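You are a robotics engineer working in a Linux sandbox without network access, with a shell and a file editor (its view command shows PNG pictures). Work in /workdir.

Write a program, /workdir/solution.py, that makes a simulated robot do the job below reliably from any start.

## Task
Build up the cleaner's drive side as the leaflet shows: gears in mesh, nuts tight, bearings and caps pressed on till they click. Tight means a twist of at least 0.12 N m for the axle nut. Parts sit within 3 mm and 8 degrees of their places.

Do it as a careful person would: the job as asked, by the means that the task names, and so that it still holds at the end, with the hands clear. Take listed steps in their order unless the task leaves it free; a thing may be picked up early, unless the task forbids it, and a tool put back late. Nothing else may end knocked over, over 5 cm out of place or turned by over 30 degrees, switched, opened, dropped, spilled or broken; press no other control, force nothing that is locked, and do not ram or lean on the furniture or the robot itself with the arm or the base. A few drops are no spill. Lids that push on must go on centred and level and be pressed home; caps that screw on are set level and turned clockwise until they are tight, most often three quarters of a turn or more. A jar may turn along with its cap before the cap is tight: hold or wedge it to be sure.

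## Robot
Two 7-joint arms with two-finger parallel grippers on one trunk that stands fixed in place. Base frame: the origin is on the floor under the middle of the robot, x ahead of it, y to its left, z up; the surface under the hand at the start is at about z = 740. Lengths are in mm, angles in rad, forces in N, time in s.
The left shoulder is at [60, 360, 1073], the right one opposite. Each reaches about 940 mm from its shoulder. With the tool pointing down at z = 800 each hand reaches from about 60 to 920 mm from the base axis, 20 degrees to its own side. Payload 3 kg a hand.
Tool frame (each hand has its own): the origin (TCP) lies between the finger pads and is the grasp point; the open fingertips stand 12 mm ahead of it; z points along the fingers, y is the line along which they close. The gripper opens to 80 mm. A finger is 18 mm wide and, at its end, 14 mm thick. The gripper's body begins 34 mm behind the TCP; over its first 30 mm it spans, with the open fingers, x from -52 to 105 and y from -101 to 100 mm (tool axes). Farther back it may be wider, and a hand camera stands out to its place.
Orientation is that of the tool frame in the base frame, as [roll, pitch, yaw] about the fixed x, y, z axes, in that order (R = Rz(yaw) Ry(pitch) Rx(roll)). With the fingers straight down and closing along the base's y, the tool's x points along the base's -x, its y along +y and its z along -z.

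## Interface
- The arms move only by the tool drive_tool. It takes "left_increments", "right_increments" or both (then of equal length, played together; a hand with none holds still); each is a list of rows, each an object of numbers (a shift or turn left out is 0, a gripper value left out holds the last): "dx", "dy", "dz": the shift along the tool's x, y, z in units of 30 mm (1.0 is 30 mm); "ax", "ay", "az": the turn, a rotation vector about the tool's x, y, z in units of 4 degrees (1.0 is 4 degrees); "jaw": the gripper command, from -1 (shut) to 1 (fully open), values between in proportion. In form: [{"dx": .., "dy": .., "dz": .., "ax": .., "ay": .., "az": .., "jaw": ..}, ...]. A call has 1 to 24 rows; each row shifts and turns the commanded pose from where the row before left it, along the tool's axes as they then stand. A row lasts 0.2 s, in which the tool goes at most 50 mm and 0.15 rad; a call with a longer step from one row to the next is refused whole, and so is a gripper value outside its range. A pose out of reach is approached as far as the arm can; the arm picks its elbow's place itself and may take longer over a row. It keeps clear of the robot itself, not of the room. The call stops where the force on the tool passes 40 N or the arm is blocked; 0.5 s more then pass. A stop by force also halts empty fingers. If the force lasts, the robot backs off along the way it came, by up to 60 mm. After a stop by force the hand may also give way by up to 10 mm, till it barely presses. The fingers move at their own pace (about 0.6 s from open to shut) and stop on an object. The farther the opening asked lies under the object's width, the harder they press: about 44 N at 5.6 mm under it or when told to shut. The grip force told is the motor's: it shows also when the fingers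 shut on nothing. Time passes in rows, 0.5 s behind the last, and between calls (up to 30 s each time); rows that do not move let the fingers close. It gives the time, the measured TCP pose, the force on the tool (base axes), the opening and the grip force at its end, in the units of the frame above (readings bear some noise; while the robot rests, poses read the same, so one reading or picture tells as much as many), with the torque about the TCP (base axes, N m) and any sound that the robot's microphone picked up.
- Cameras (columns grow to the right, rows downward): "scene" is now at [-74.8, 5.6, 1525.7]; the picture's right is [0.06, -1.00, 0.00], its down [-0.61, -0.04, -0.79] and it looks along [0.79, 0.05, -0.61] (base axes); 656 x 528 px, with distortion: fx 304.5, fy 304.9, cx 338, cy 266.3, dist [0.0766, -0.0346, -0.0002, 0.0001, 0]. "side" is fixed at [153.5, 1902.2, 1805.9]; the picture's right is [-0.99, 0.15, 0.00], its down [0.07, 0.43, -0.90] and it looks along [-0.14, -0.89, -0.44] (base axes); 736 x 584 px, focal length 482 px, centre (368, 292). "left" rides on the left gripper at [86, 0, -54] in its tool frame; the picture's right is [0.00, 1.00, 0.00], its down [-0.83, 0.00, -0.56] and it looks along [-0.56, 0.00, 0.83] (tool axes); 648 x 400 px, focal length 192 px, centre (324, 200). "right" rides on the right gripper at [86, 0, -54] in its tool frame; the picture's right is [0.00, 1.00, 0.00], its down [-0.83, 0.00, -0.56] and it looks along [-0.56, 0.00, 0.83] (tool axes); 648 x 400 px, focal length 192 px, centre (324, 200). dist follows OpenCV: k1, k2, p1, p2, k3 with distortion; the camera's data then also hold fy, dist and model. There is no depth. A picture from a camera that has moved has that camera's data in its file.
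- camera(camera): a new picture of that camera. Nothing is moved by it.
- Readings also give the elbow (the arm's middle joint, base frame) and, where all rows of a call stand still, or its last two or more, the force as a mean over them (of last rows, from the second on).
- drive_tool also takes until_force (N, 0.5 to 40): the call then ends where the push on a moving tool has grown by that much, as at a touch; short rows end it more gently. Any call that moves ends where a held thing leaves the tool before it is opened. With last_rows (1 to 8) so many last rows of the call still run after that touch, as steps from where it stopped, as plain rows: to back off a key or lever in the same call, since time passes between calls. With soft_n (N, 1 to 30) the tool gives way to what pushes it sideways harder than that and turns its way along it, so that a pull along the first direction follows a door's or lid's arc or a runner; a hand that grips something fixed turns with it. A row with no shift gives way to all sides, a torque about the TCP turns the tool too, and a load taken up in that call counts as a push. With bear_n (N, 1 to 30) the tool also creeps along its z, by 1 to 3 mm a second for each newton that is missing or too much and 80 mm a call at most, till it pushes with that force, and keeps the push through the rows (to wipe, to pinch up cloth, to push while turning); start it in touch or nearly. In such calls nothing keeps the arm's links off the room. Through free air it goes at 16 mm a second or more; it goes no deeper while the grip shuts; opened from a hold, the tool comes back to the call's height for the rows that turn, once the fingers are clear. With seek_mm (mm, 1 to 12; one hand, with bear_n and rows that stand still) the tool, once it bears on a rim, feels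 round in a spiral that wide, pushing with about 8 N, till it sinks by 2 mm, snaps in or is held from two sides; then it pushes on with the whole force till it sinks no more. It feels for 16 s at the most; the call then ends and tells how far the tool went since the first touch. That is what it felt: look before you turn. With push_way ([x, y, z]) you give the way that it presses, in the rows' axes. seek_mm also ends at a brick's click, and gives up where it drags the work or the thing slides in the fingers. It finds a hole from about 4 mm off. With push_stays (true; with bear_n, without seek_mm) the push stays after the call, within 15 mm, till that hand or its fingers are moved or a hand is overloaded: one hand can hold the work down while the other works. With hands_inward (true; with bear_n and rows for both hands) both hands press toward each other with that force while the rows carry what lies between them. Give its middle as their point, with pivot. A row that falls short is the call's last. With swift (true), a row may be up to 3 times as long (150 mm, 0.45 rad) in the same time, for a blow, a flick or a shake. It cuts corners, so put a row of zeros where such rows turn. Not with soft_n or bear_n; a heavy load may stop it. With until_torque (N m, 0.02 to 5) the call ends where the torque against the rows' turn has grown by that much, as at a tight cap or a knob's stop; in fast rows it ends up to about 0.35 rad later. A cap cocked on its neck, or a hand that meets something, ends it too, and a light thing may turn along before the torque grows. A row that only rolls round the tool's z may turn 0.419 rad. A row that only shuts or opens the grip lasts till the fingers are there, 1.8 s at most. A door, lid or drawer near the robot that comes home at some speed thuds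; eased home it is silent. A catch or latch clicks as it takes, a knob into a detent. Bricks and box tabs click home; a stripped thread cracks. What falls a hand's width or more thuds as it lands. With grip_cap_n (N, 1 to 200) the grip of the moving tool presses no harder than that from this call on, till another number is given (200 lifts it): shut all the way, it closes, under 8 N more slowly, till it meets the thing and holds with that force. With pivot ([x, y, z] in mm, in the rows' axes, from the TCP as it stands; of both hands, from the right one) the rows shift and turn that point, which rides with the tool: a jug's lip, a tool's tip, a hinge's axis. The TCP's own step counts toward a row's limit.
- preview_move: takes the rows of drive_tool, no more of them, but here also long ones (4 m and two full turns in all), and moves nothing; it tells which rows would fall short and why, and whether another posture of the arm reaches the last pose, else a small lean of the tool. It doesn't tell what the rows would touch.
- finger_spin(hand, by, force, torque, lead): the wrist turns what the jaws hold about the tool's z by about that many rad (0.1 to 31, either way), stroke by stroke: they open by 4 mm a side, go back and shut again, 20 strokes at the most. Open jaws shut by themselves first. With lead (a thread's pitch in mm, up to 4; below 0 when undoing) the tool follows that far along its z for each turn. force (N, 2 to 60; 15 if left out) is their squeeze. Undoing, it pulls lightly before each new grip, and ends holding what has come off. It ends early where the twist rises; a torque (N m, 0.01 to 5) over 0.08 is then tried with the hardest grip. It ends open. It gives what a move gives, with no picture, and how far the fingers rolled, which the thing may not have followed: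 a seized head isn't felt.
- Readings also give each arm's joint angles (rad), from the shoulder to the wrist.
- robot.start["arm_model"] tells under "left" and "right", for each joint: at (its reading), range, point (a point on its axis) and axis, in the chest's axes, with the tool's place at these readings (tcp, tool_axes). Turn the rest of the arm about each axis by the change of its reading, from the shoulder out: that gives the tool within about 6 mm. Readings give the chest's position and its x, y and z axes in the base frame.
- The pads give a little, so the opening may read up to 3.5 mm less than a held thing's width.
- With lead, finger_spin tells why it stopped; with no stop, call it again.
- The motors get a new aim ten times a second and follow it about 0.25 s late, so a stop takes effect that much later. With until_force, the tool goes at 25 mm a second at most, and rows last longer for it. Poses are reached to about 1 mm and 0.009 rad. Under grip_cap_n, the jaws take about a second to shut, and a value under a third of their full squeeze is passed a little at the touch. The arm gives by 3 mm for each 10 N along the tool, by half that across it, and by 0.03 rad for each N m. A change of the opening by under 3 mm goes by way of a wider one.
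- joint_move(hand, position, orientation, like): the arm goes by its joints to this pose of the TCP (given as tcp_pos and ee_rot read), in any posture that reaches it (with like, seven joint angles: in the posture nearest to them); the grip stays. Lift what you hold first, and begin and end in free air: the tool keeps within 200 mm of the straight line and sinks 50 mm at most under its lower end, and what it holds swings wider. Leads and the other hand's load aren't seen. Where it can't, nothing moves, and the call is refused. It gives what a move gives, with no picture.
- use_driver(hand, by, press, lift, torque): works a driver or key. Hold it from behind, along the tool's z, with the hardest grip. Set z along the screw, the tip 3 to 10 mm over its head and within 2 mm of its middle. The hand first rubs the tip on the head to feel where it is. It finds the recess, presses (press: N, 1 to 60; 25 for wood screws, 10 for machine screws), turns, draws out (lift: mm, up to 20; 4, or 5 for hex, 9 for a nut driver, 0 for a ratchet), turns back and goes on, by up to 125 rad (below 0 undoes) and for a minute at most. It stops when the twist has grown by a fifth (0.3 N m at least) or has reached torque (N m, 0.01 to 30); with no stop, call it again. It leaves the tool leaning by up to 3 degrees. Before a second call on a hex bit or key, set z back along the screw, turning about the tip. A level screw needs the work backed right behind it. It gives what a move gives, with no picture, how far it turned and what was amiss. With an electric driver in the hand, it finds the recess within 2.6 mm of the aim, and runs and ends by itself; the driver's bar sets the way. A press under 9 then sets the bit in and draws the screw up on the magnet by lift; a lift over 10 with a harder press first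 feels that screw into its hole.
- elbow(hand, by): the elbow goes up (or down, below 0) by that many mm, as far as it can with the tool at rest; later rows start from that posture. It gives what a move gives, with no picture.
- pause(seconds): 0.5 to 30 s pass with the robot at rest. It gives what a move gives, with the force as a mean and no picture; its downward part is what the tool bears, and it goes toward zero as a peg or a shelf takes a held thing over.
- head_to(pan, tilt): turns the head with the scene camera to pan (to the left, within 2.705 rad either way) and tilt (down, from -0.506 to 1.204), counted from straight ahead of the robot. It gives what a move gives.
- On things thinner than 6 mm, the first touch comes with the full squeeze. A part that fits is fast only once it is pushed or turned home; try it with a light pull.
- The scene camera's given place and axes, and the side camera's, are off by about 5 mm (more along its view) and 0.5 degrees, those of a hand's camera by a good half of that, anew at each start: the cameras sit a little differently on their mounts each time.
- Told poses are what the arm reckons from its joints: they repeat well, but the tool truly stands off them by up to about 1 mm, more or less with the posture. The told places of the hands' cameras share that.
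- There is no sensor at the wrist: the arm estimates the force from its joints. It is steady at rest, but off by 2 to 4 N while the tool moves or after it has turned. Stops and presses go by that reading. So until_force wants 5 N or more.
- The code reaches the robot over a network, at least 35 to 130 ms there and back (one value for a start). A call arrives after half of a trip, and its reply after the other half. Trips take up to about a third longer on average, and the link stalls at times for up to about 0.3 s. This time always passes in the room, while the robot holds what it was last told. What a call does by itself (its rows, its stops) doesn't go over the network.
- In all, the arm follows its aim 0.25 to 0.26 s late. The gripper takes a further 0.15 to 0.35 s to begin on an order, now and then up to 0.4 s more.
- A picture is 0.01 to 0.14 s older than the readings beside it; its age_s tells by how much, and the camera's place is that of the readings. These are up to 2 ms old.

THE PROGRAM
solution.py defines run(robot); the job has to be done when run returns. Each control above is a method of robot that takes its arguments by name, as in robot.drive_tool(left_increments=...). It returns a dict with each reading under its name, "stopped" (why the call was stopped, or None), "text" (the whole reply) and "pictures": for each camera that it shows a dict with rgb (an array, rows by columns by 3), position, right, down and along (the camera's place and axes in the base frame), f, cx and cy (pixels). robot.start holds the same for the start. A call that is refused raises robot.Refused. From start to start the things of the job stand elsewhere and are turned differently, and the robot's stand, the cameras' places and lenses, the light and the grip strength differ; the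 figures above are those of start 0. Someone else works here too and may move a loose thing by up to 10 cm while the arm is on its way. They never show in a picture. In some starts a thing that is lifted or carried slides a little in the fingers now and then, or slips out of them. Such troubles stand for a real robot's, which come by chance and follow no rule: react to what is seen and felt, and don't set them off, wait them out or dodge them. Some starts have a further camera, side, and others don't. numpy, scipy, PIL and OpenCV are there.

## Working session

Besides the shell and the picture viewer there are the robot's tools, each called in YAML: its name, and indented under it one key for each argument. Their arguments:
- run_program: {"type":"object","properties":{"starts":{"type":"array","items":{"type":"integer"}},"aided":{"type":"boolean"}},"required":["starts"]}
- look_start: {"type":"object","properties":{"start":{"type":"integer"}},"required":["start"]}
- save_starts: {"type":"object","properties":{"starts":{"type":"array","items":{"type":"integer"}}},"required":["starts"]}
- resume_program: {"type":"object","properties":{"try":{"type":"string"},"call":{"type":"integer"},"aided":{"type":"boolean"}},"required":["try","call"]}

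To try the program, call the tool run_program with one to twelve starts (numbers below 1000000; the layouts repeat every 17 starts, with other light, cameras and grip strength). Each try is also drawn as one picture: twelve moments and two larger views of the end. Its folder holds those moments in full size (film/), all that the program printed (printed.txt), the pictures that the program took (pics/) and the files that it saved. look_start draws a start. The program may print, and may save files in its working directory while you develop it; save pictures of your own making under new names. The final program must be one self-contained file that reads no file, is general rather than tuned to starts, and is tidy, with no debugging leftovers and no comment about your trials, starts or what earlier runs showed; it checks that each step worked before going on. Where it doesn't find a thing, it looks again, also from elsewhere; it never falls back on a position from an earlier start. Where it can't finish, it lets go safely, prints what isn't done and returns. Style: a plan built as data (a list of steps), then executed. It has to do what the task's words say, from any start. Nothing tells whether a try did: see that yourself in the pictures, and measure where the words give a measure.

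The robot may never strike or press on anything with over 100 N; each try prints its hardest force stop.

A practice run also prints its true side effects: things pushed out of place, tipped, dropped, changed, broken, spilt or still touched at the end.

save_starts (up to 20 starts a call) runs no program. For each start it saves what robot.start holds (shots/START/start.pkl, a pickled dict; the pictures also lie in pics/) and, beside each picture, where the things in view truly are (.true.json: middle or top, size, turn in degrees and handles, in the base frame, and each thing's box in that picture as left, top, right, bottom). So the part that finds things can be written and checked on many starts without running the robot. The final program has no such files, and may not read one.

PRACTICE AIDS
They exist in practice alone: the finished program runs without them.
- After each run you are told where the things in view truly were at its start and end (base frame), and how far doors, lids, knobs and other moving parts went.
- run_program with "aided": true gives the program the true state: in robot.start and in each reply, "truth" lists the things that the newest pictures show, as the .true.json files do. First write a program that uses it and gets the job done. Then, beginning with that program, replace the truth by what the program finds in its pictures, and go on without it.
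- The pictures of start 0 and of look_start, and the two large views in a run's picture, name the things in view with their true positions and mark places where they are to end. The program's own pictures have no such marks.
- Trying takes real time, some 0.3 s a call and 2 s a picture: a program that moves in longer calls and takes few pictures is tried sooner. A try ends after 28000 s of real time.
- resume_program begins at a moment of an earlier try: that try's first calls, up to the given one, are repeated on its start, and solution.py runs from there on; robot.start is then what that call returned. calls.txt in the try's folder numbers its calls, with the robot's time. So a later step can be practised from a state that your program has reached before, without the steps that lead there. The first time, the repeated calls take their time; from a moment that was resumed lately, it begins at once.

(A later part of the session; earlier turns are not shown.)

```bash
cd /workdir; ls; ls src dev runs; wc -l src/* dev/*
```

```text
all_truth.txt
dev
pics
runs
shots
solution.py
src
start0
dev:
ba.pkl
ba.py
base.py
col.py
e1.py
geo.py
hand0.py
load.py
rect.py
t1.py
t2.py
v1.py
v2.py
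v3.py
v4.py
v5.py
v6.py
v7.py

runs:
002_start1
003_start0
004_start0
005_start0
006_start0
007_start0
008_start0
009_start0
009_start11
009_start13
009_start5
010_start5
011_start0
011_start1
011_start11
011_start13
011_start16
011_start3
011_start8

src:
a_head.py
b_things.py
c_vision.py
   42 src/a_head.py
   39 src/b_things.py
  279 src/c_vision.py
   36 dev/ba.pkl
   80 dev/ba.py
   46 dev/base.py
   21 dev/col.py
   22 dev/e1.py
   14 dev/geo.py
   48 dev/hand0.py
   13 dev/load.py
   15 dev/rect.py
   20 dev/t1.py
   16 dev/t2.py
   14 dev/v1.py
   22 dev/v2.py
   11 dev/v3.py
   15 dev/v4.py
   13 dev/v5.py
   38 dev/v6.py
   15 dev/v7.py
  819 total
```

```bash
cd /workdir; cat src/a_head.py src/b_things.py src/c_vision.py
```

```text
"""Builds up the drive side of the cleaner as its leaflet shows.

Lengths are in mm and angles in rad.  Heights of parts and pins count from the table.
A hand's pose is (x, y, z, yaw, pitch): at yaw 0 and pitch 0 the fingers point down and the
camera is on the robot's side; a positive pitch leans the fingers away from the camera.
"""
import itertools
import math
import re
from dataclasses import dataclass, field

import cv2
import numpy as np
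from scipy.ndimage import gaussian_filter1d, maximum_filter
from scipy.spatial.transform import Rotation


def turn_z(angle):
    c, s = math.cos(angle), math.sin(angle)
    return np.array([[c, -s, 0], [s, c, 0], [0, 0, 1]])


def turn_y(angle):
    c, s = math.cos(angle), math.sin(angle)
    return np.array([[c, 0, s], [0, 1, 0], [-s, 0, c]])


def tool_axes(pose):
    return turn_z(pose[3]) @ turn_y(math.pi - pose[4])


def wrap(angle, period=2 * math.pi):
    return (angle + period / 2) % period - period / 2


def unit(angle):
    return np.stack([np.cos(angle), np.sin(angle)], -1)


def length(vector):
    return np.linalg.norm(vector, axis=-1)


# ------------------------------------------------------------------ the things of the job

@dataclass(frozen=True)
class Kind:
    count: int
    radius: float
    height: float
    grip_width: float
    grip_low: float         # height of the fingertips over its foot when it is gripped
    face: float             # height of the face by which it is recognised
    zones: tuple = ()       # (inner radius, outer radius, colour) on that face
    rings: tuple = ()       # (radius, height) of its sharp circular edges
    teeth: int = 0


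KINDS = {
    'spacer': Kind(2, 9, 8, 18, 1.5, 8, ((6.5, 8.3, 'yellow'),), ((8.7, 8), (5.9, 8))),
    'pinion': Kind(1, 17.5, 12, 34, 2, 12, ((6.5, 11, 'white'),), ((11.8, 12), (4.8, 12)), 12),
    'small gear': Kind(1, 22.5, 12, 44, 2, 12, ((6, 16, 'green'),), ((16.7, 12), (12.8, 12), (5.4, 12)), 16),
    'large gear': Kind(1, 27.5, 12, 54, 2, 12, ((6, 21, 'yellow'),), ((21.7, 12), (17.8, 12), (5.4, 12)), 20),
    'wheel': Kind(2, 46, 43, 38, 35, 33, ((20, 45, 'grey'),),
                  ((45.7, 33), (40, 33), (18.7, 43), (13.6, 43)), 24),
    'bearing': Kind(2, 13, 8, 26, 1.5, 8, ((7, 12, 'grey'),), ((12.8, 8), (10.6, 8), (7.1, 8), (5.5, 8))),
    'nut': Kind(2, 14, 15, 27, 3, 15, ((7.5, 12, 'grey'), (4.4, 5.6, 'yellow')),
                ((13.3, 15), (5.7, 15), (4.2, 15))),
    'roller': Kind(2, 16.5, 18, 32, 5, 18, ((8, 15, 'white'),), ((15.8, 18), (4.4, 18))),
    'cover': Kind(1, 54, 22, 9, 10, 8),
    'cap': Kind(4, 8.5, 12, 16, 2.5, 12, ((0, 7, 'red'),), ((8, 12),)),
}

# The frame's own axes: u along it, toward the small gear, and v across it.
FRAME_OUTLINE = np.array([(180.7, -29.8), (180.7, 29.8), (125, 57.7), (-125, 57.7),
                          (-180.7, 29.8), (-180.7, -29.8), (-125, -57.7), (125, -57.7)])
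PLATE_FOOT, PLATE_TOP = 2, 10
COVER_OUTLINE = np.array([(32, -26.7), (32, 26.7), (-32, 26.7), (-32, -26.7)])
COVER_EAR, COVER_EAR_RADIUS, COVER_HOLE_RADIUS = 42, 11.5, 4.5
COVER_HANDLE = np.array([(16.5, -4.5), (16.5, 4.5), (-16.5, 4.5), (-16.5, -4.5)])


# ------------------------------------------------------------------ pictures

def rigid(position=(0, 0, 0), axes=np.eye(3)):
    matrix = np.eye(4)
    matrix[:3, :3], matrix[:3, 3] = axes, position
    return matrix


def nudge(values):
    """The rigid motion given by a shift and a rotation vector."""
    return rigid(values[:3], Rotation.from_rotvec(values[3:6]).as_matrix())


def apply(matrix, points):
    return points @ matrix[:3, :3].T + matrix[:3, 3]


def at_height(xy, z):
    return np.concatenate([xy, np.broadcast_to(z, np.shape(xy)[:-1])[..., None]], -1)


def corners(*spans):
    return np.array(list(itertools.product(*spans)), float)


def camera_pose(picture):
    return rigid(picture['position'], np.array([picture[k] for k in ('right', 'down', 'along')]).T)


def ramp(value, low, high):
    return np.clip((value - low) / (high - low), 0, 1)


class View:
    """A hand camera's picture, its colours taken relative to the wood of the table."""

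    def __init__(self, picture, told_mount, correction, opening):
        self.told = camera_pose(picture)
        self.tool = self.told @ np.linalg.inv(told_mount)
        self.pose = self.told @ nudge(correction)
        self.f, self.centre = picture['f'], np.array([picture['cx'], picture['cy']]) - 0.5
        self.opening = opening
        self.rgb = picture['rgb'].astype(np.float32)
        self.clear = np.ones(self.rgb.shape[:2], np.float32)
        self.hide(corners((-25, 25), (-105, 105), (-60, -32)))
        for side in (-1, 1):
            pad = corners((-11, 11), side * (opening / 2 + np.array([-1, 17])), (-8, 14))
            root = corners((-13, 13), side * (opening / 2 + np.array([2, 30])), (-36, -24))
            self.hide(np.vstack([pad, root]))
        log = np.log(self.rgb + 8)
        tint = np.dstack([log[..., 0] - log[..., 1], log[..., 1] - log[..., 2], log.mean(2)])
        seen = tint[::3, ::3][self.clear[::3, ::3] > 0]
        warm = seen[(seen[:, 0] > 0) & (seen[:, 0] < 0.35) & (seen[:, 1] < 0.6) & (seen[:, :2].sum(1) > 0.2)]
        self.tint = tint - np.median(warm if len(warm) else seen, 0)

    @property
    def eye(self):
        return self.pose[:3, 3]

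    def hide(self, tool_points):
        """Marks what lies behind a body in the hand as not to be seen."""
        hull = cv2.convexHull(self.project(apply(self.tool, tool_points)).round().astype(np.int32))
        cv2.fillConvexPoly(self.clear, hull, 0)

    def project(self, points, pose=None):
        pose = self.pose if pose is None else pose
        local = (points - pose[:3, 3]) @ pose[:3, :3]
        return self.centre + self.f * local[..., :2] / np.maximum(local[..., 2:], 1)

    @staticmethod
    def sample(image, pixels, mode=cv2.INTER_LINEAR):
        return cv2.remap(image, pixels.astype(np.float32), None, mode)

    def colours(self, points):
        """For each colour, how surely the points show it, and which of the points are in view."""
        pixels = self.project(points)
        red, yellow, light = np.moveaxis(self.sample(self.tint, pixels), -1, 0)
        grey = (1 - ramp(red + yellow, -0.2, -0.05)) * ramp(red, -0.42, -0.3) * ramp(yellow, -0.55, -0.42)
        return {
            'wood': (1 - ramp(abs(red), 0.08, 0.16)) * (1 - ramp(abs(yellow - 0.02), 0.1, 0.18)),
            'grey': grey,
            'white': grey * ramp(light, -0.3, -0.05),
            'yellow': ramp(yellow, 0.0, 0.22) * ramp(red, -0.25, -0.1) * (1 - ramp(red, 0.3, 0.45)),
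            'green': (1 - ramp(red, -0.35, -0.2)) * ramp(yellow, -0.3, -0.15),
            'red': ramp(red - yellow, 0.2, 0.4) * ramp(red, 0.05, 0.2),
            'blue': (1 - ramp(red, -0.32, -0.2)) * (1 - ramp(yellow, -0.45, -0.33)),
        }, self.sample(self.clear, pixels) > 0.99


# ------------------------------------------------------------------ fitting shapes to edges

@dataclass
class Edges:
    points: np.ndarray
    tangents: np.ndarray    # counter-clockwise round the thing, seen from above
    blue: bool = False      # the edge has blue on its inside and none on its outside

    def moved(self, matrix):
        return Edges(apply(matrix, self.points), self.tangents @ matrix[:3, :3].T, self.blue)


def ring_edges(radius, z, centre=(0, 0), arc=(0, 2 * math.pi), blue=False):
    angles = np.linspace(*arc, max(12, round(min(radius, 20) * (arc[1] - arc[0]) / 2)), endpoint=False)
    return Edges(at_height(centre + radius * unit(angles), z), at_height(unit(angles + math.pi / 2), 0), blue)


def outline_edges(outline, top, eye=None, foot=None, trim=2, spacing=3):
    """The sides of a plate; with an eye, as its silhouette against the table."""
    points, tangents = [], []
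    for a, b in zip(outline, np.roll(outline, -1, 0)):
        size = length(b - a)
        along = (b - a) / size
        faces_eye = eye is not None and (eye[:2] - a) @ (along[1], -along[0]) > 0
        for s in np.arange(trim, size - trim + 0.1, spacing):
            points.append([*(a + s * along), foot if faces_eye else top])
            tangents.append([*along, 0])
    return Edges(np.array(points), np.array(tangents), eye is not None)


def frame_edges(eye):
    return [outline_edges(FRAME_OUTLINE, PLATE_TOP, eye, PLATE_FOOT, trim=9)]


def part_edges(name, eye):
    if name != 'cover':
        return [ring_edges(*ring) for ring in KINDS[name].rings]
    face = KINDS[name].face
    edges = [outline_edges(COVER_OUTLINE, face), outline_edges(COVER_HANDLE, KINDS[name].height)]
    for side, out in ((1, 0), (-1, math.pi)):
        edges += [ring_edges(COVER_EAR_RADIUS, face, (side * COVER_EAR, 0), (out - 2.2, out + 2.2)),
                  ring_edges(COVER_HOLE_RADIUS, face, (side * COVER_EAR, 0))]
    return edges


def find_edges(view, pose, edges, reach, masked=True):
    """Looks across each edge point for the edge: its pixel, its normal, whether seen and found."""
    pixels = view.project(edges.points, pose)
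    along = view.project(edges.points + 0.1 * edges.tangents, pose) - pixels
    normals = along[:, ::-1] * (-1, 1) / (length(along)[:, None] + 1e-9)
    steps = np.arange(-reach - 2, reach + 2.01, 0.25)
    lines = pixels[:, None] + steps[:, None] * normals[:, None]
    slope = 4 * gaussian_filter1d(view.sample(view.rgb, lines, cv2.INTER_CUBIC), 2, axis=1, order=1)
    strength = slope[..., 0] - slope[..., 2] if edges.blue else length(slope)
    peaks = (strength > np.roll(strength, 1, 1)) & (strength >= np.roll(strength, -1, 1)) & (abs(steps) <= reach)
    best = np.argmax(peaks * strength * np.exp(-0.5 * (steps / reach) ** 2), 1).clip(1, len(steps) - 2)
    before, peak, after = (strength[np.arange(len(best)), best + i] for i in (-1, 0, 1))
    found = peaks[np.arange(len(best)), best] & (peak > (7 if edges.blue else 4))
    offset = steps[best] + found * 0.125 * (before - after) / np.minimum(before - 2 * peak + after, -1e-6)
    seen = view.sample(view.clear if masked else np.ones_like(view.clear), lines[:, ::4]).min(1) > 0.99
    return pixels + offset[:, None] * normals, normals, seen, seen & found


def fit(model, start, spread, reaches):
    """Moves a model onto the edges of the pictures.

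    model(values) lists (view, camera pose, edges, masked); spread is how far each value may be off.
    Returns the values, their standard errors and the share of visible edge points that agree.
    """
    start, spread = np.array(start, float), np.array(spread, float)
    values = start.copy()
    for reach in reaches:
        marks = [find_edges(view, pose, edges, reach, masked) for view, pose, edges, masked in model(values)]
        seen, found = (np.concatenate([mark[i] for mark in marks]) for i in (2, 3))

        def misses(trial):
            return np.concatenate([((view.project(edges.points, pose) - mark[0]) * mark[1]).sum(1)
                                   for (view, pose, edges, _), mark in zip(model(trial), marks)])[found]

        miss = misses(values)
        slopes = np.array([(misses(values + step) - miss) * 1e4 for step in np.diag(spread) * 1e-4]).T
        slopes = slopes.reshape(len(miss), len(values))
        change = np.zeros(len(values))
        for _ in range(6):
            weights = 1 / (1 + ((miss + slopes @ change) / (reach / 4)) ** 2) ** 2 / 0.7 ** 2
            normal = slopes.T @ (slopes * weights[:, None]) + np.eye(len(values))
            change = np.linalg.solve(normal, (start - values) / spread - slopes.T @ (weights * miss))
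        values = values + change * spread
    agree = np.sum(abs(miss + slopes @ change) < 0.8) / max(seen.sum(), 20)
    return values, spread * np.sqrt(np.diag(np.linalg.inv(normal))), agree


def fit_shape(view, shape, placement, spread, reaches):
    """Fits one rigid shape, given as a function of the eye's place in the shape's own axes."""
    edges = shape(apply(np.linalg.inv(placement), view.eye))

    def model(values):
        return [(view, view.pose, e.moved(placement @ nudge(values)), True) for e in edges]

    values, errors, agree = fit(model, np.zeros(6), spread, reaches)
    return placement @ nudge(values), errors, agree


def yaw_of(placement):
    return math.atan2(placement[1, 0], placement[0, 0])


# ------------------------------------------------------------------ finding things on the table

@dataclass(eq=False)
class Part:
    name: str
    xy: np.ndarray
    yaw: float = 0.0
    score: float = 0.0


class Plan:
    """A picture redrawn as seen from straight above, true to scale at one height."""

    def __init__(self, view, z, scale, slant):
        span = math.ceil((view.eye[2] - z) * slant / scale)
        steps = np.arange(-span, span + 1) * scale
        self.scale = scale
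        self.xy = view.eye[:2] + np.dstack(np.meshgrid(steps, steps, indexing='ij'))
        points = at_height(self.xy, z)
        self.colours, self.seen = view.colours(points)
        self.steepness = (view.eye[2] - z) / length(points - view.eye)
        self.tint = view.sample(view.tint, view.project(points))

    def offsets(self, radius):
        steps = np.arange(-math.ceil(radius / self.scale), math.ceil(radius / self.scale) + 1) * self.scale
        return np.dstack(np.meshgrid(steps, steps, indexing='ij'))

    def mean(self, image, zone):
        """The mean of the image over the zone, set at each place in turn; what is unseen counts 0."""
        kernel = (zone / abs(zone).sum()).astype(np.float32)
        return cv2.filter2D((image * self.seen).astype(np.float32), -1, kernel, borderType=cv2.BORDER_CONSTANT)

    def roundness(self, radii):
        """How well the edges round each place run along circles of these radii."""
        smooth = cv2.GaussianBlur(self.tint, (0, 0), 0.6)
        gradient = np.gradient(smooth, axis=0) + 1j * np.gradient(smooth, axis=1)
        tensor = (gradient ** 2).sum(2) / ((abs(gradient) ** 2).sum(2) + (0.06 * self.scale) ** 2)
        offsets = self.offsets(max(radii) + 2) @ (1, 1j)
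        band = sum(ramp(abs(abs(offsets) - r), self.scale, 0) / r for r in radii)
        kernel = band * np.exp(2j * np.angle(offsets))
        return (self.mean(tensor.real, kernel.real) * abs(kernel.real).sum()
                + self.mean(tensor.imag, kernel.imag) * abs(kernel.imag).sum()) / band.sum()


def find_round(plan, name):
    kind = KINDS[name]
    distance = length(plan.offsets(kind.radius + 10))
    score = plan.roundness([r for r, z in kind.rings if z == kind.face]).clip(0)
    for inner, outer, colour in kind.zones:
        score *= ramp(plan.mean(plan.colours[colour], ramp(abs(distance - (inner + outer) / 2), (outer - inner + 1) / 2, (outer - inner - 1) / 2)), 0.1, 0.6)
    score *= ramp(plan.mean(plan.colours['wood'], 1.0 * (abs(distance - kind.radius - 6) < 3)), 0.1, 0.35)
    peaks = np.argwhere((score == maximum_filter(score, 15)) & (score > 0.03))
    return [Part(name, plan.xy[i, j], 0.0, score[i, j]) for i, j in peaks]


def find_blue(plan, inside, radius, turns):
    """The best place, turn and score of a blue shape; inside(points, margin) tells what it covers."""
    best = None, 0.0, 0.0
    for yaw in np.linspace(0, math.pi, turns, endpoint=False):
        local = plan.offsets(radius + 16) @ turn_z(yaw)[:2, :2]
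        body, rim = 1.0 * inside(local, 0), 1.0 * (inside(local, 14) & ~inside(local, 2))
        score = plan.mean(plan.colours['blue'], body) * plan.mean(plan.colours['wood'], rim)
        i, j = np.unravel_index(score.argmax(), score.shape)
        if score[i, j] > best[2]:
            best = plan.xy[i, j], yaw, score[i, j]
    return best


def outside_by(outline, points):
    """How far the points lie outside a convex outline."""
    along = np.roll(outline, -1, 0) - outline
    normals = along[:, ::-1] * (1, -1) / length(along)[:, None]
    return (points @ normals.T - (outline * normals).sum(1)).max(-1)


def inside_frame(points, margin):
    return outside_by(FRAME_OUTLINE, points) < margin


def inside_cover(points, margin):
    return (outside_by(COVER_OUTLINE, points) < margin) | (length(abs(points) - (COVER_EAR, 0)) < COVER_EAR_RADIUS + margin)
```

```bash
cd /workdir; cat dev/load.py dev/hand0.py dev/t2.py dev/base.py dev/e1.py
```

```text
import glob,pickle,time,sys,os
_src=''.join(open(f).read() for f in sorted(glob.glob('/workdir/src/*.py')))
exec(compile(_src,'solution','exec'))
np.set_printoptions(suppress=True,linewidth=200,precision=2)
NAMES={'white pinion':'pinion','large idler gear':'large gear','small idler gear':'small gear','axle spacer':'spacer','drive wheel':'wheel','bumper roller':'roller','gear cover':'cover','sealed bearing':'bearing','axle nut':'nut','push cap':'cap','cleaner side frame':'frame'}
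def mount_of(start,side):
    st=pickle.load(open(f'/workdir/shots/{start%17}/start.pkl','rb'))
    T=rigid(st[side+'_tcp_pos'],Rotation.from_euler('xyz',st[side+'_ee_rot']).as_matrix())
    return np.linalg.inv(T)@camera_pose(st['pictures'][side])
def surveys():
    for f in sorted(glob.glob('/workdir/runs/01[01]*/survey.pkl')):
        s=int(f.split('start')[1].split('/')[0]);P,T=pickle.load(open(f,'rb'))
        yield s,P,T
import pickle
np.set_printoptions(suppress=True,linewidth=200,precision=2)
class Hand:
    def __init__(self, robot, side):
        self.robot, self.side = robot, side
        self.sign = 1 if side == 'left' else -1
        self.shoulder = np.array(robot.start['arm_model'][side]['point'][0]) + robot.start['chest position']
        self.pose = np.zeros(5)
        self.read(robot.start); self.settle()
    def read(self, reply):
        self.reply = reply
        self.position = np.array(reply[self.side + '_tcp_pos'])
        self.axes = Rotation.from_euler('xyz', reply[self.side + '_ee_rot']).as_matrix()
        self.width = reply[self.side + '_width']
        self.force = np.array(reply[self.side + '_wrist_force'])
        return reply
    def measured(self):
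        x, y, z = self.axes.T
        yaw = self.pose[3] + wrap(math.atan2(-y[0], y[1]) - self.pose[3])
        return np.array([*self.position, yaw, math.atan2(-x[2], -z[2])])
    def settle(self):
        self.pose = self.measured(); self.aim = self.position, self.axes
    def heading(self, xy):
        return math.atan2(xy[1] - self.shoulder[1], xy[0] - self.shoulder[0])
    def stretch(self, pose):
        along = tool_axes(pose)[:, 2]
        span = pose[:3] - 207 * along - self.shoulder
        return math.hypot(span @ along, length(np.cross(span, along)) - 88)
    def move(self, goal, step=45, jaw=None, **options):
        goal = np.array(goal, float); change = goal - self.pose
        count = max(1, math.ceil(length(change[:3]) / step), math.ceil(length(change[3:]) / 0.13))
        poses = [self.pose + change * (i + 1) / count for i in range(count)] + ([] if options else [goal])
        for first in range(0, len(poses), 24):
            rows = []
            for pose in poses[first:first + 24]:
                (p, A), B = self.aim, tool_axes(pose)
                values = [*(A.T @ (pose[:3] - p) / 30), *(Rotation.from_matrix(A.T @ B).as_rotvec(degrees=True) / 4)]
                rows.append(dict(zip(('dx', 'dy', 'dz', 'ax', 'ay', 'az'), map(float, values))))
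                self.aim, self.pose = (pose[:3], B), pose
            if jaw is not None: rows[0]['jaw'] = jaw / 40 - 1
            reply = self.read(self.robot.drive_tool(**{self.side + '_increments': rows}, **options))
            if reply['stopped'] or length(self.position - self.pose[:3]) > 4:
                print('short', self.side, self.position, self.pose, reply['stopped'], reply[self.side+'_joint angles'])
                self.settle(); break
        return reply
    def pic(self):
        r = self.robot.camera(camera=self.side); d = dict(r['pictures'][self.side])
        d.update(tcp=self.position, R=self.axes, w=self.width, side=self.side, truth=r.get('truth'), q=self.reply[self.side+"_joint angles"], keys=list(r)); return d
def run(robot):
    H={s:Hand(robot,s) for s in('left','right')}; pics=[]
    for h in H.values(): h.move([480,h.sign*430,1020,0,0])
    fr=[t for t in robot.start['truth'] if 'frame' in t['name']][0]
    for h in H.values():
        s=h.sign
        for x,y in ((560,400),(790,400),(770,120),(560,120)):
            hd=h.heading((x,s*y)); h.move([x,s*y,930,hd-s*math.pi,-0.42]); d=h.pic(); d['tag']='survey'; pics.append(d)
        for a in (1,0.5,0,-0.5):
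            hd=h.heading(fr['centre']); yaw=hd-s*a*math.pi
            c=np.array(fr['centre'][:2])+unit(yaw)*20
            pose=np.array([*c,880,yaw,0])
            while h.stretch(pose)>705: pose[:2]-=5*unit(hd)
            h.move(pose); d=h.pic(); d['tag']='cal'; pics.append(d)
        h.move([480,s*430,1020,0,0])
    pickle.dump((pics,robot.start['truth']),open('survey.pkl','wb'))
import numpy as np, cv2, pickle, math
from scipy.spatial.transform import Rotation as Rot
np.set_printoptions(suppress=True,linewidth=200,precision=2)
DOWN=np.diag([-1.,1.,-1.])
def rz(a): return Rot.from_euler('z',a).as_matrix()
def ry(a): return Rot.from_euler('y',a).as_matrix()
def down(yaw=0.): return rz(yaw)@DOWN
class Arm:
    def __init__(s,robot,name,st):
        s.r=robot;s.n=name;s.take(st);s.cp,s.cR=s.p.copy(),s.R.copy()
    def take(s,rep):
        s.rep=rep
        s.p=np.array(rep[s.n+'_tcp_pos'],float); s.R=Rot.from_euler('xyz',rep[s.n+'_ee_rot']).as_matrix()
        s.f=np.array(rep[s.n+'_wrist_force']); s.w=rep[s.n+'_width']; s.t=np.array(rep[s.n+'_ft_torque']); s.g=rep[s.n+'_grasp_force']
        return rep
    def extra(s):
        import re
        return ' | '.join(l for l in s.rep['text'].split('\n') if not re.match(r'(clock|left_|right_|chest|head pan|right joints|left joints)',l))
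    def say(s,tag=''):
        print(tag,'t',s.rep['clock'],'p',s.p,'rot',np.degrees(Rot.from_matrix(s.R@DOWN).as_euler('xyz')).round(1),'f',s.f,'tq',s.t,'w',s.w,'g',s.g,s.rep['stopped'] or '',s.extra())
    def rows(s,p,R,step=45.,turn=0.14):
        p0,R0=s.cp,s.cR
        rv=Rot.from_matrix(R0.T@R).as_rotvec()
        n=max(1,math.ceil(np.linalg.norm(p-p0)/step),math.ceil(np.linalg.norm(rv)/turn))
        out=[]
        for i in range(n):
            Ri=R0@Rot.from_rotvec(rv*i/n).as_matrix()
            d=Ri.T@(p-p0)/n/30; a=np.degrees(rv/n)/4
            out.append(dict(dx=d[0],dy=d[1],dz=d[2],ax=a[0],ay=a[1],az=a[2]))
        return [{k:float(v) for k,v in r.items()} for r in out]
    def drive(s,rows,**kw):
        for i in range(0,len(rows),24):
            rep=s.take(s.r.drive_tool(**{s.n+'_increments':rows[i:i+24]},**kw))
            for r in rows[i:i+24]:
                s.cp=s.cp+s.cR@[r.get(k,0)*30 for k in('dx','dy','dz')]; s.cR=s.cR@Rot.from_rotvec(np.radians([4*r.get(k,0) for k in('ax','ay','az')])).as_matrix()
            if rep['stopped'] or kw.get('bear_n') or np.linalg.norm(s.p-s.cp)>3: s.cp,s.cR=s.p.copy(),s.R.copy()
            if rep['stopped']: break
        return rep
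    def go(s,p,R=None,jaw=None,step=45.,**kw):
        R=s.cR if R is None else R; p=np.array(p,float)
        rows=s.rows(p,R,step)+([] if kw else [{}])
        if jaw is not None: rows[0]['jaw']=jaw/40-1
        return s.drive(rows,**kw)
    def jaw(s,w,**kw): return s.drive([{'jaw':w/40-1}],**kw)
    def pic(s):
        d=s.r.camera(camera=s.n)['pictures'][s.n]; d['tcp']=s.p.copy(); d['R']=s.R.copy(); d['w']=s.w; return d
exec(open('/workdir/dev/load.py').read())
for s in range(3): print(mount_of(s,'left')[:3].ravel().round(4),mount_of(s,'right')[:3,3])
from collections import defaultdict
S=defaultdict(list);t0=time.time()
for s,P,T in surveys():
    for p in P:
        if p['tag']!='survey': continue
        v=View(p,mount_of(s,p['side']),np.zeros(6),80)
        plans={}
        for n,k in KINDS.items():
            if n=='cover': continue
            if k.face not in plans: plans[k.face]=Plan(v,740+k.face,1,1.1)
            for q in find_round(plans[k.face],n):
                d=[(length(q.xy-t['centre'][:2]),NAMES[t['name']]) for t in T]
                dd,nn=min(d)
                key=(n,nn if dd<8 else 'near '+nn if dd<KINDS.get(nn,KINDS['cover']).radius+10 else 'none')
                S[key].append((q.score,length(q.xy-v.eye[:2])/(v.eye[2]-740),s,q.xy))
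print(time.time()-t0)
for k in sorted(S):
    a=np.array([x[0] for x in S[k]]);i=np.array([x[1] for x in S[k]])
    if k[0]==k[1]: print(k,len(a),np.percentile(a,[0,10,50,100]),'steep',np.percentile(a[i<0.6],[0,10,50]))
    else: print('    ',k,len(a),a.max().round(2),S[k][a.argmax()][2:])
```

View /workdir/start0/pics/000_scene.png

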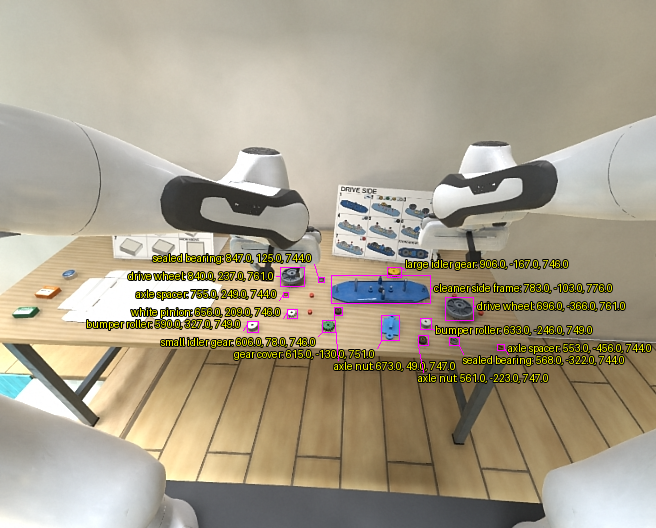

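```bash
cd /workdir; head -60 all_truth.txt; ls shots/0 shots/0/pics; ls runs/011_start0 runs/011_start0/film; ls pics | head -50
```

```text
== start 0 16 ['left.png', 'right.png', 'scene.png', 'side.png']
   axle nut [561.0, -223.0, 747.0] [28.0, 26.0, 15.0] -12.0 0 []
   axle nut [673.0, 49.0, 747.0] [28.0, 26.0, 15.0] 160.0 0 []
   axle spacer [553.0, -456.0, 744.0] [18.0, 18.0, 8.0] 157.0 0 []
   axle spacer [755.0, 249.0, 744.0] [18.0, 18.0, 8.0] 56.0 0 []
   bumper roller [590.0, 327.0, 749.0] [33.0, 33.0, 18.0] -174.0 0 []
   bumper roller [633.0, -246.0, 749.0] [33.0, 33.0, 18.0] -82.0 0 []
   cleaner side frame [783.0, -103.0, 776.0] [362.0, 116.0, 72.0] -86.0 0 []
   drive wheel [696.0, -366.0, 761.0] [92.0, 92.0, 43.0] 174.0 0 []
   drive wheel [840.0, 237.0, 761.0] [92.0, 92.0, 43.0] 171.0 0 []
   gear cover [615.0, -130.0, 751.0] [54.0, 107.0, 22.0] -100.0 0 []
   large idler gear [906.0, -167.0, 746.0] [54.0, 54.0, 12.0] 166.0 0 []
   push cap [775.0, -375.0, 746.0] [17.0, 17.0, 12.0] 86.0 0 []
   sealed bearing [568.0, -322.0, 744.0] [26.0, 26.0, 8.0] -123.0 0 []
   sealed bearing [847.0, 125.0, 744.0] [26.0, 26.0, 8.0] 174.0 0 []
   small idler gear [606.0, 78.0, 746.0] [44.0, 44.0, 12.0] 138.0 0 []
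   white pinion [656.0, 209.0, 746.0] [34.0, 34.0, 12.0] 34.0 0 []
== start 1 16 ['left.png', 'right.png', 'scene.png', 'side.png']
   axle nut [669.0, 46.0, 747.0] [28.0, 26.0, 15.0] -166.0 0 []
   axle nut [676.0, -286.0, 747.0] [28.0, 26.0, 15.0] -46.0 0 []
   axle spacer [626.0, -353.0, 744.0] [18.0, 18.0, 8.0] -36.0 0 []
   axle spacer [669.0, -5.0, 744.0] [18.0, 18.0, 8.0] 2.0 0 []
   bumper roller [775.0, -435.0, 749.0] [33.0, 33.0, 18.0] -96.0 0 []
   bumper roller [888.0, 108.0, 749.0] [33.0, 33.0, 18.0] 74.0 0 []
   cleaner side frame [770.0, -35.0, 776.0] [362.0, 116.0, 72.0] -90.0 0 []
   drive wheel [782.0, -341.0, 761.0] [92.0, 92.0, 43.0] 171.0 0 []
   drive wheel [943.0, 253.0, 761.0] [92.0, 92.0, 43.0] -23.0 0 []
   gear cover [603.0, -83.0, 751.0] [54.0, 107.0, 22.0] -82.0 0 []
   large idler gear [895.0, -90.0, 746.0] [54.0, 54.0, 12.0] -98.0 0 []
   push cap [598.0, -307.0, 746.0] [17.0, 17.0, 12.0] -100.0 0 []
   sealed bearing [663.0, -156.0, 744.0] [26.0, 26.0, 8.0] -77.0 0 []
   sealed bearing [736.0, 221.0, 744.0] [26.0, 26.0, 8.0] 130.0 0 []
   small idler gear [659.0, 142.0, 746.0] [44.0, 44.0, 12.0] -67.0 0 []
   white pinion [544.0, 99.0, 746.0] [34.0, 34.0, 12.0] -141.0 0 []
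== start 2 16 ['left.png', 'right.png', 'scene.png', 'side.png']
   axle nut [669.0, 167.0, 747.0] [28.0, 26.0, 15.0] -149.0 0 []
   axle nut [809.0, -451.0, 747.0] [28.0, 26.0, 15.0] -31.0 0 []
   axle spacer [713.0, 292.0, 744.0] [18.0, 18.0, 8.0] 16.0 0 []
   axle spacer [798.0, -276.0, 744.0] [18.0, 18.0, 8.0] -139.0 0 []
   bumper roller [618.0, 364.0, 749.0] [33.0, 33.0, 18.0] -52.0 0 []
   bumper roller [620.0, -147.0, 749.0] [33.0, 33.0, 18.0] 121.0 0 []
   cleaner side frame [783.0, -32.0, 776.0] [362.0, 116.0, 72.0] -92.0 0 []
   drive wheel [634.0, -386.0, 761.0] [92.0, 92.0, 43.0] 16.0 0 []
   drive wheel [927.0, 300.0, 761.0] [92.0, 92.0, 43.0] -131.0 0 []
   gear cover [593.0, 11.0, 751.0] [54.0, 107.0, 22.0] -33.0 0 []
   large idler gear [615.0, -269.0, 746.0] [54.0, 54.0, 12.0] 47.0 0 []
   push cap [682.0, -198.0, 746.0] [17.0, 17.0, 12.0] -29.0 0 []
   sealed bearing [666.0, 110.0, 744.0] [26.0, 26.0, 8.0] -79.0 0 []
   sealed bearing [726.0, -282.0, 744.0] [26.0, 26.0, 8.0] -118.0 0 []
   small idler gear [894.0, 84.0, 746.0] [44.0, 44.0, 12.0] 85.0 0 []
   white pinion [700.0, 221.0, 746.0] [34.0, 34.0, 12.0] 93.0 0 []
== start 3 16 ['left.png', 'right.png', 'scene.png', 'side.png']
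   axle nut [680.0, -385.0, 747.0] [28.0, 26.0, 15.0] 132.0 0 []
   axle nut [883.0, 254.0, 747.0] [28.0, 26.0, 15.0] -167.0 0 []
   axle spacer [824.0, 366.0, 744.0] [18.0, 18.0, 8.0] -46.0 0 []
   axle spacer [893.0, -191.0, 744.0] [18.0, 18.0, 8.0] -121.0 0 []
   bumper roller [567.0, -515.0, 749.0] [33.0, 33.0, 18.0] 37.0 0 []
   bumper roller [656.0, 284.0, 749.0] [33.0, 33.0, 18.0] -151.0 0 []
   cleaner side frame [760.0, -103.0, 776.0] [362.0, 116.0, 72.0] -92.0 0 []
   drive wheel [695.0, 186.0, 761.0] [92.0, 92.0, 43.0] 167.0 0 []
shots/0:
pics
start.pkl

shots/0/pics:
000_left.json
000_left.png
000_left.true.json
000_right.json
000_right.png
000_right.true.json
000_scene.json
000_scene.png
000_scene.true.json
000_side.json
000_side.png
000_side.true.json
runs/011_start0:
calls.txt
film
film.png
pics
printed.txt
solution.py
survey.pkl

runs/011_start0/film:
00_0s.png
01_9s.png
02_14s.png
03_14s.png
04_22s.png
05_28s.png
06_37s.png
07_42s.png
08_49s.png
09_49s.png
10_56s.png
11_59s.png
a.png
b.png
leaf.png
scenes0.png
scenes1.png
scenes2.png
```

View /workdir/runs/011_start0/film/leaf.png

```text
The path /workdir/runs/011_start0/film/leaf.png does not exist. Please provide a valid path.
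```

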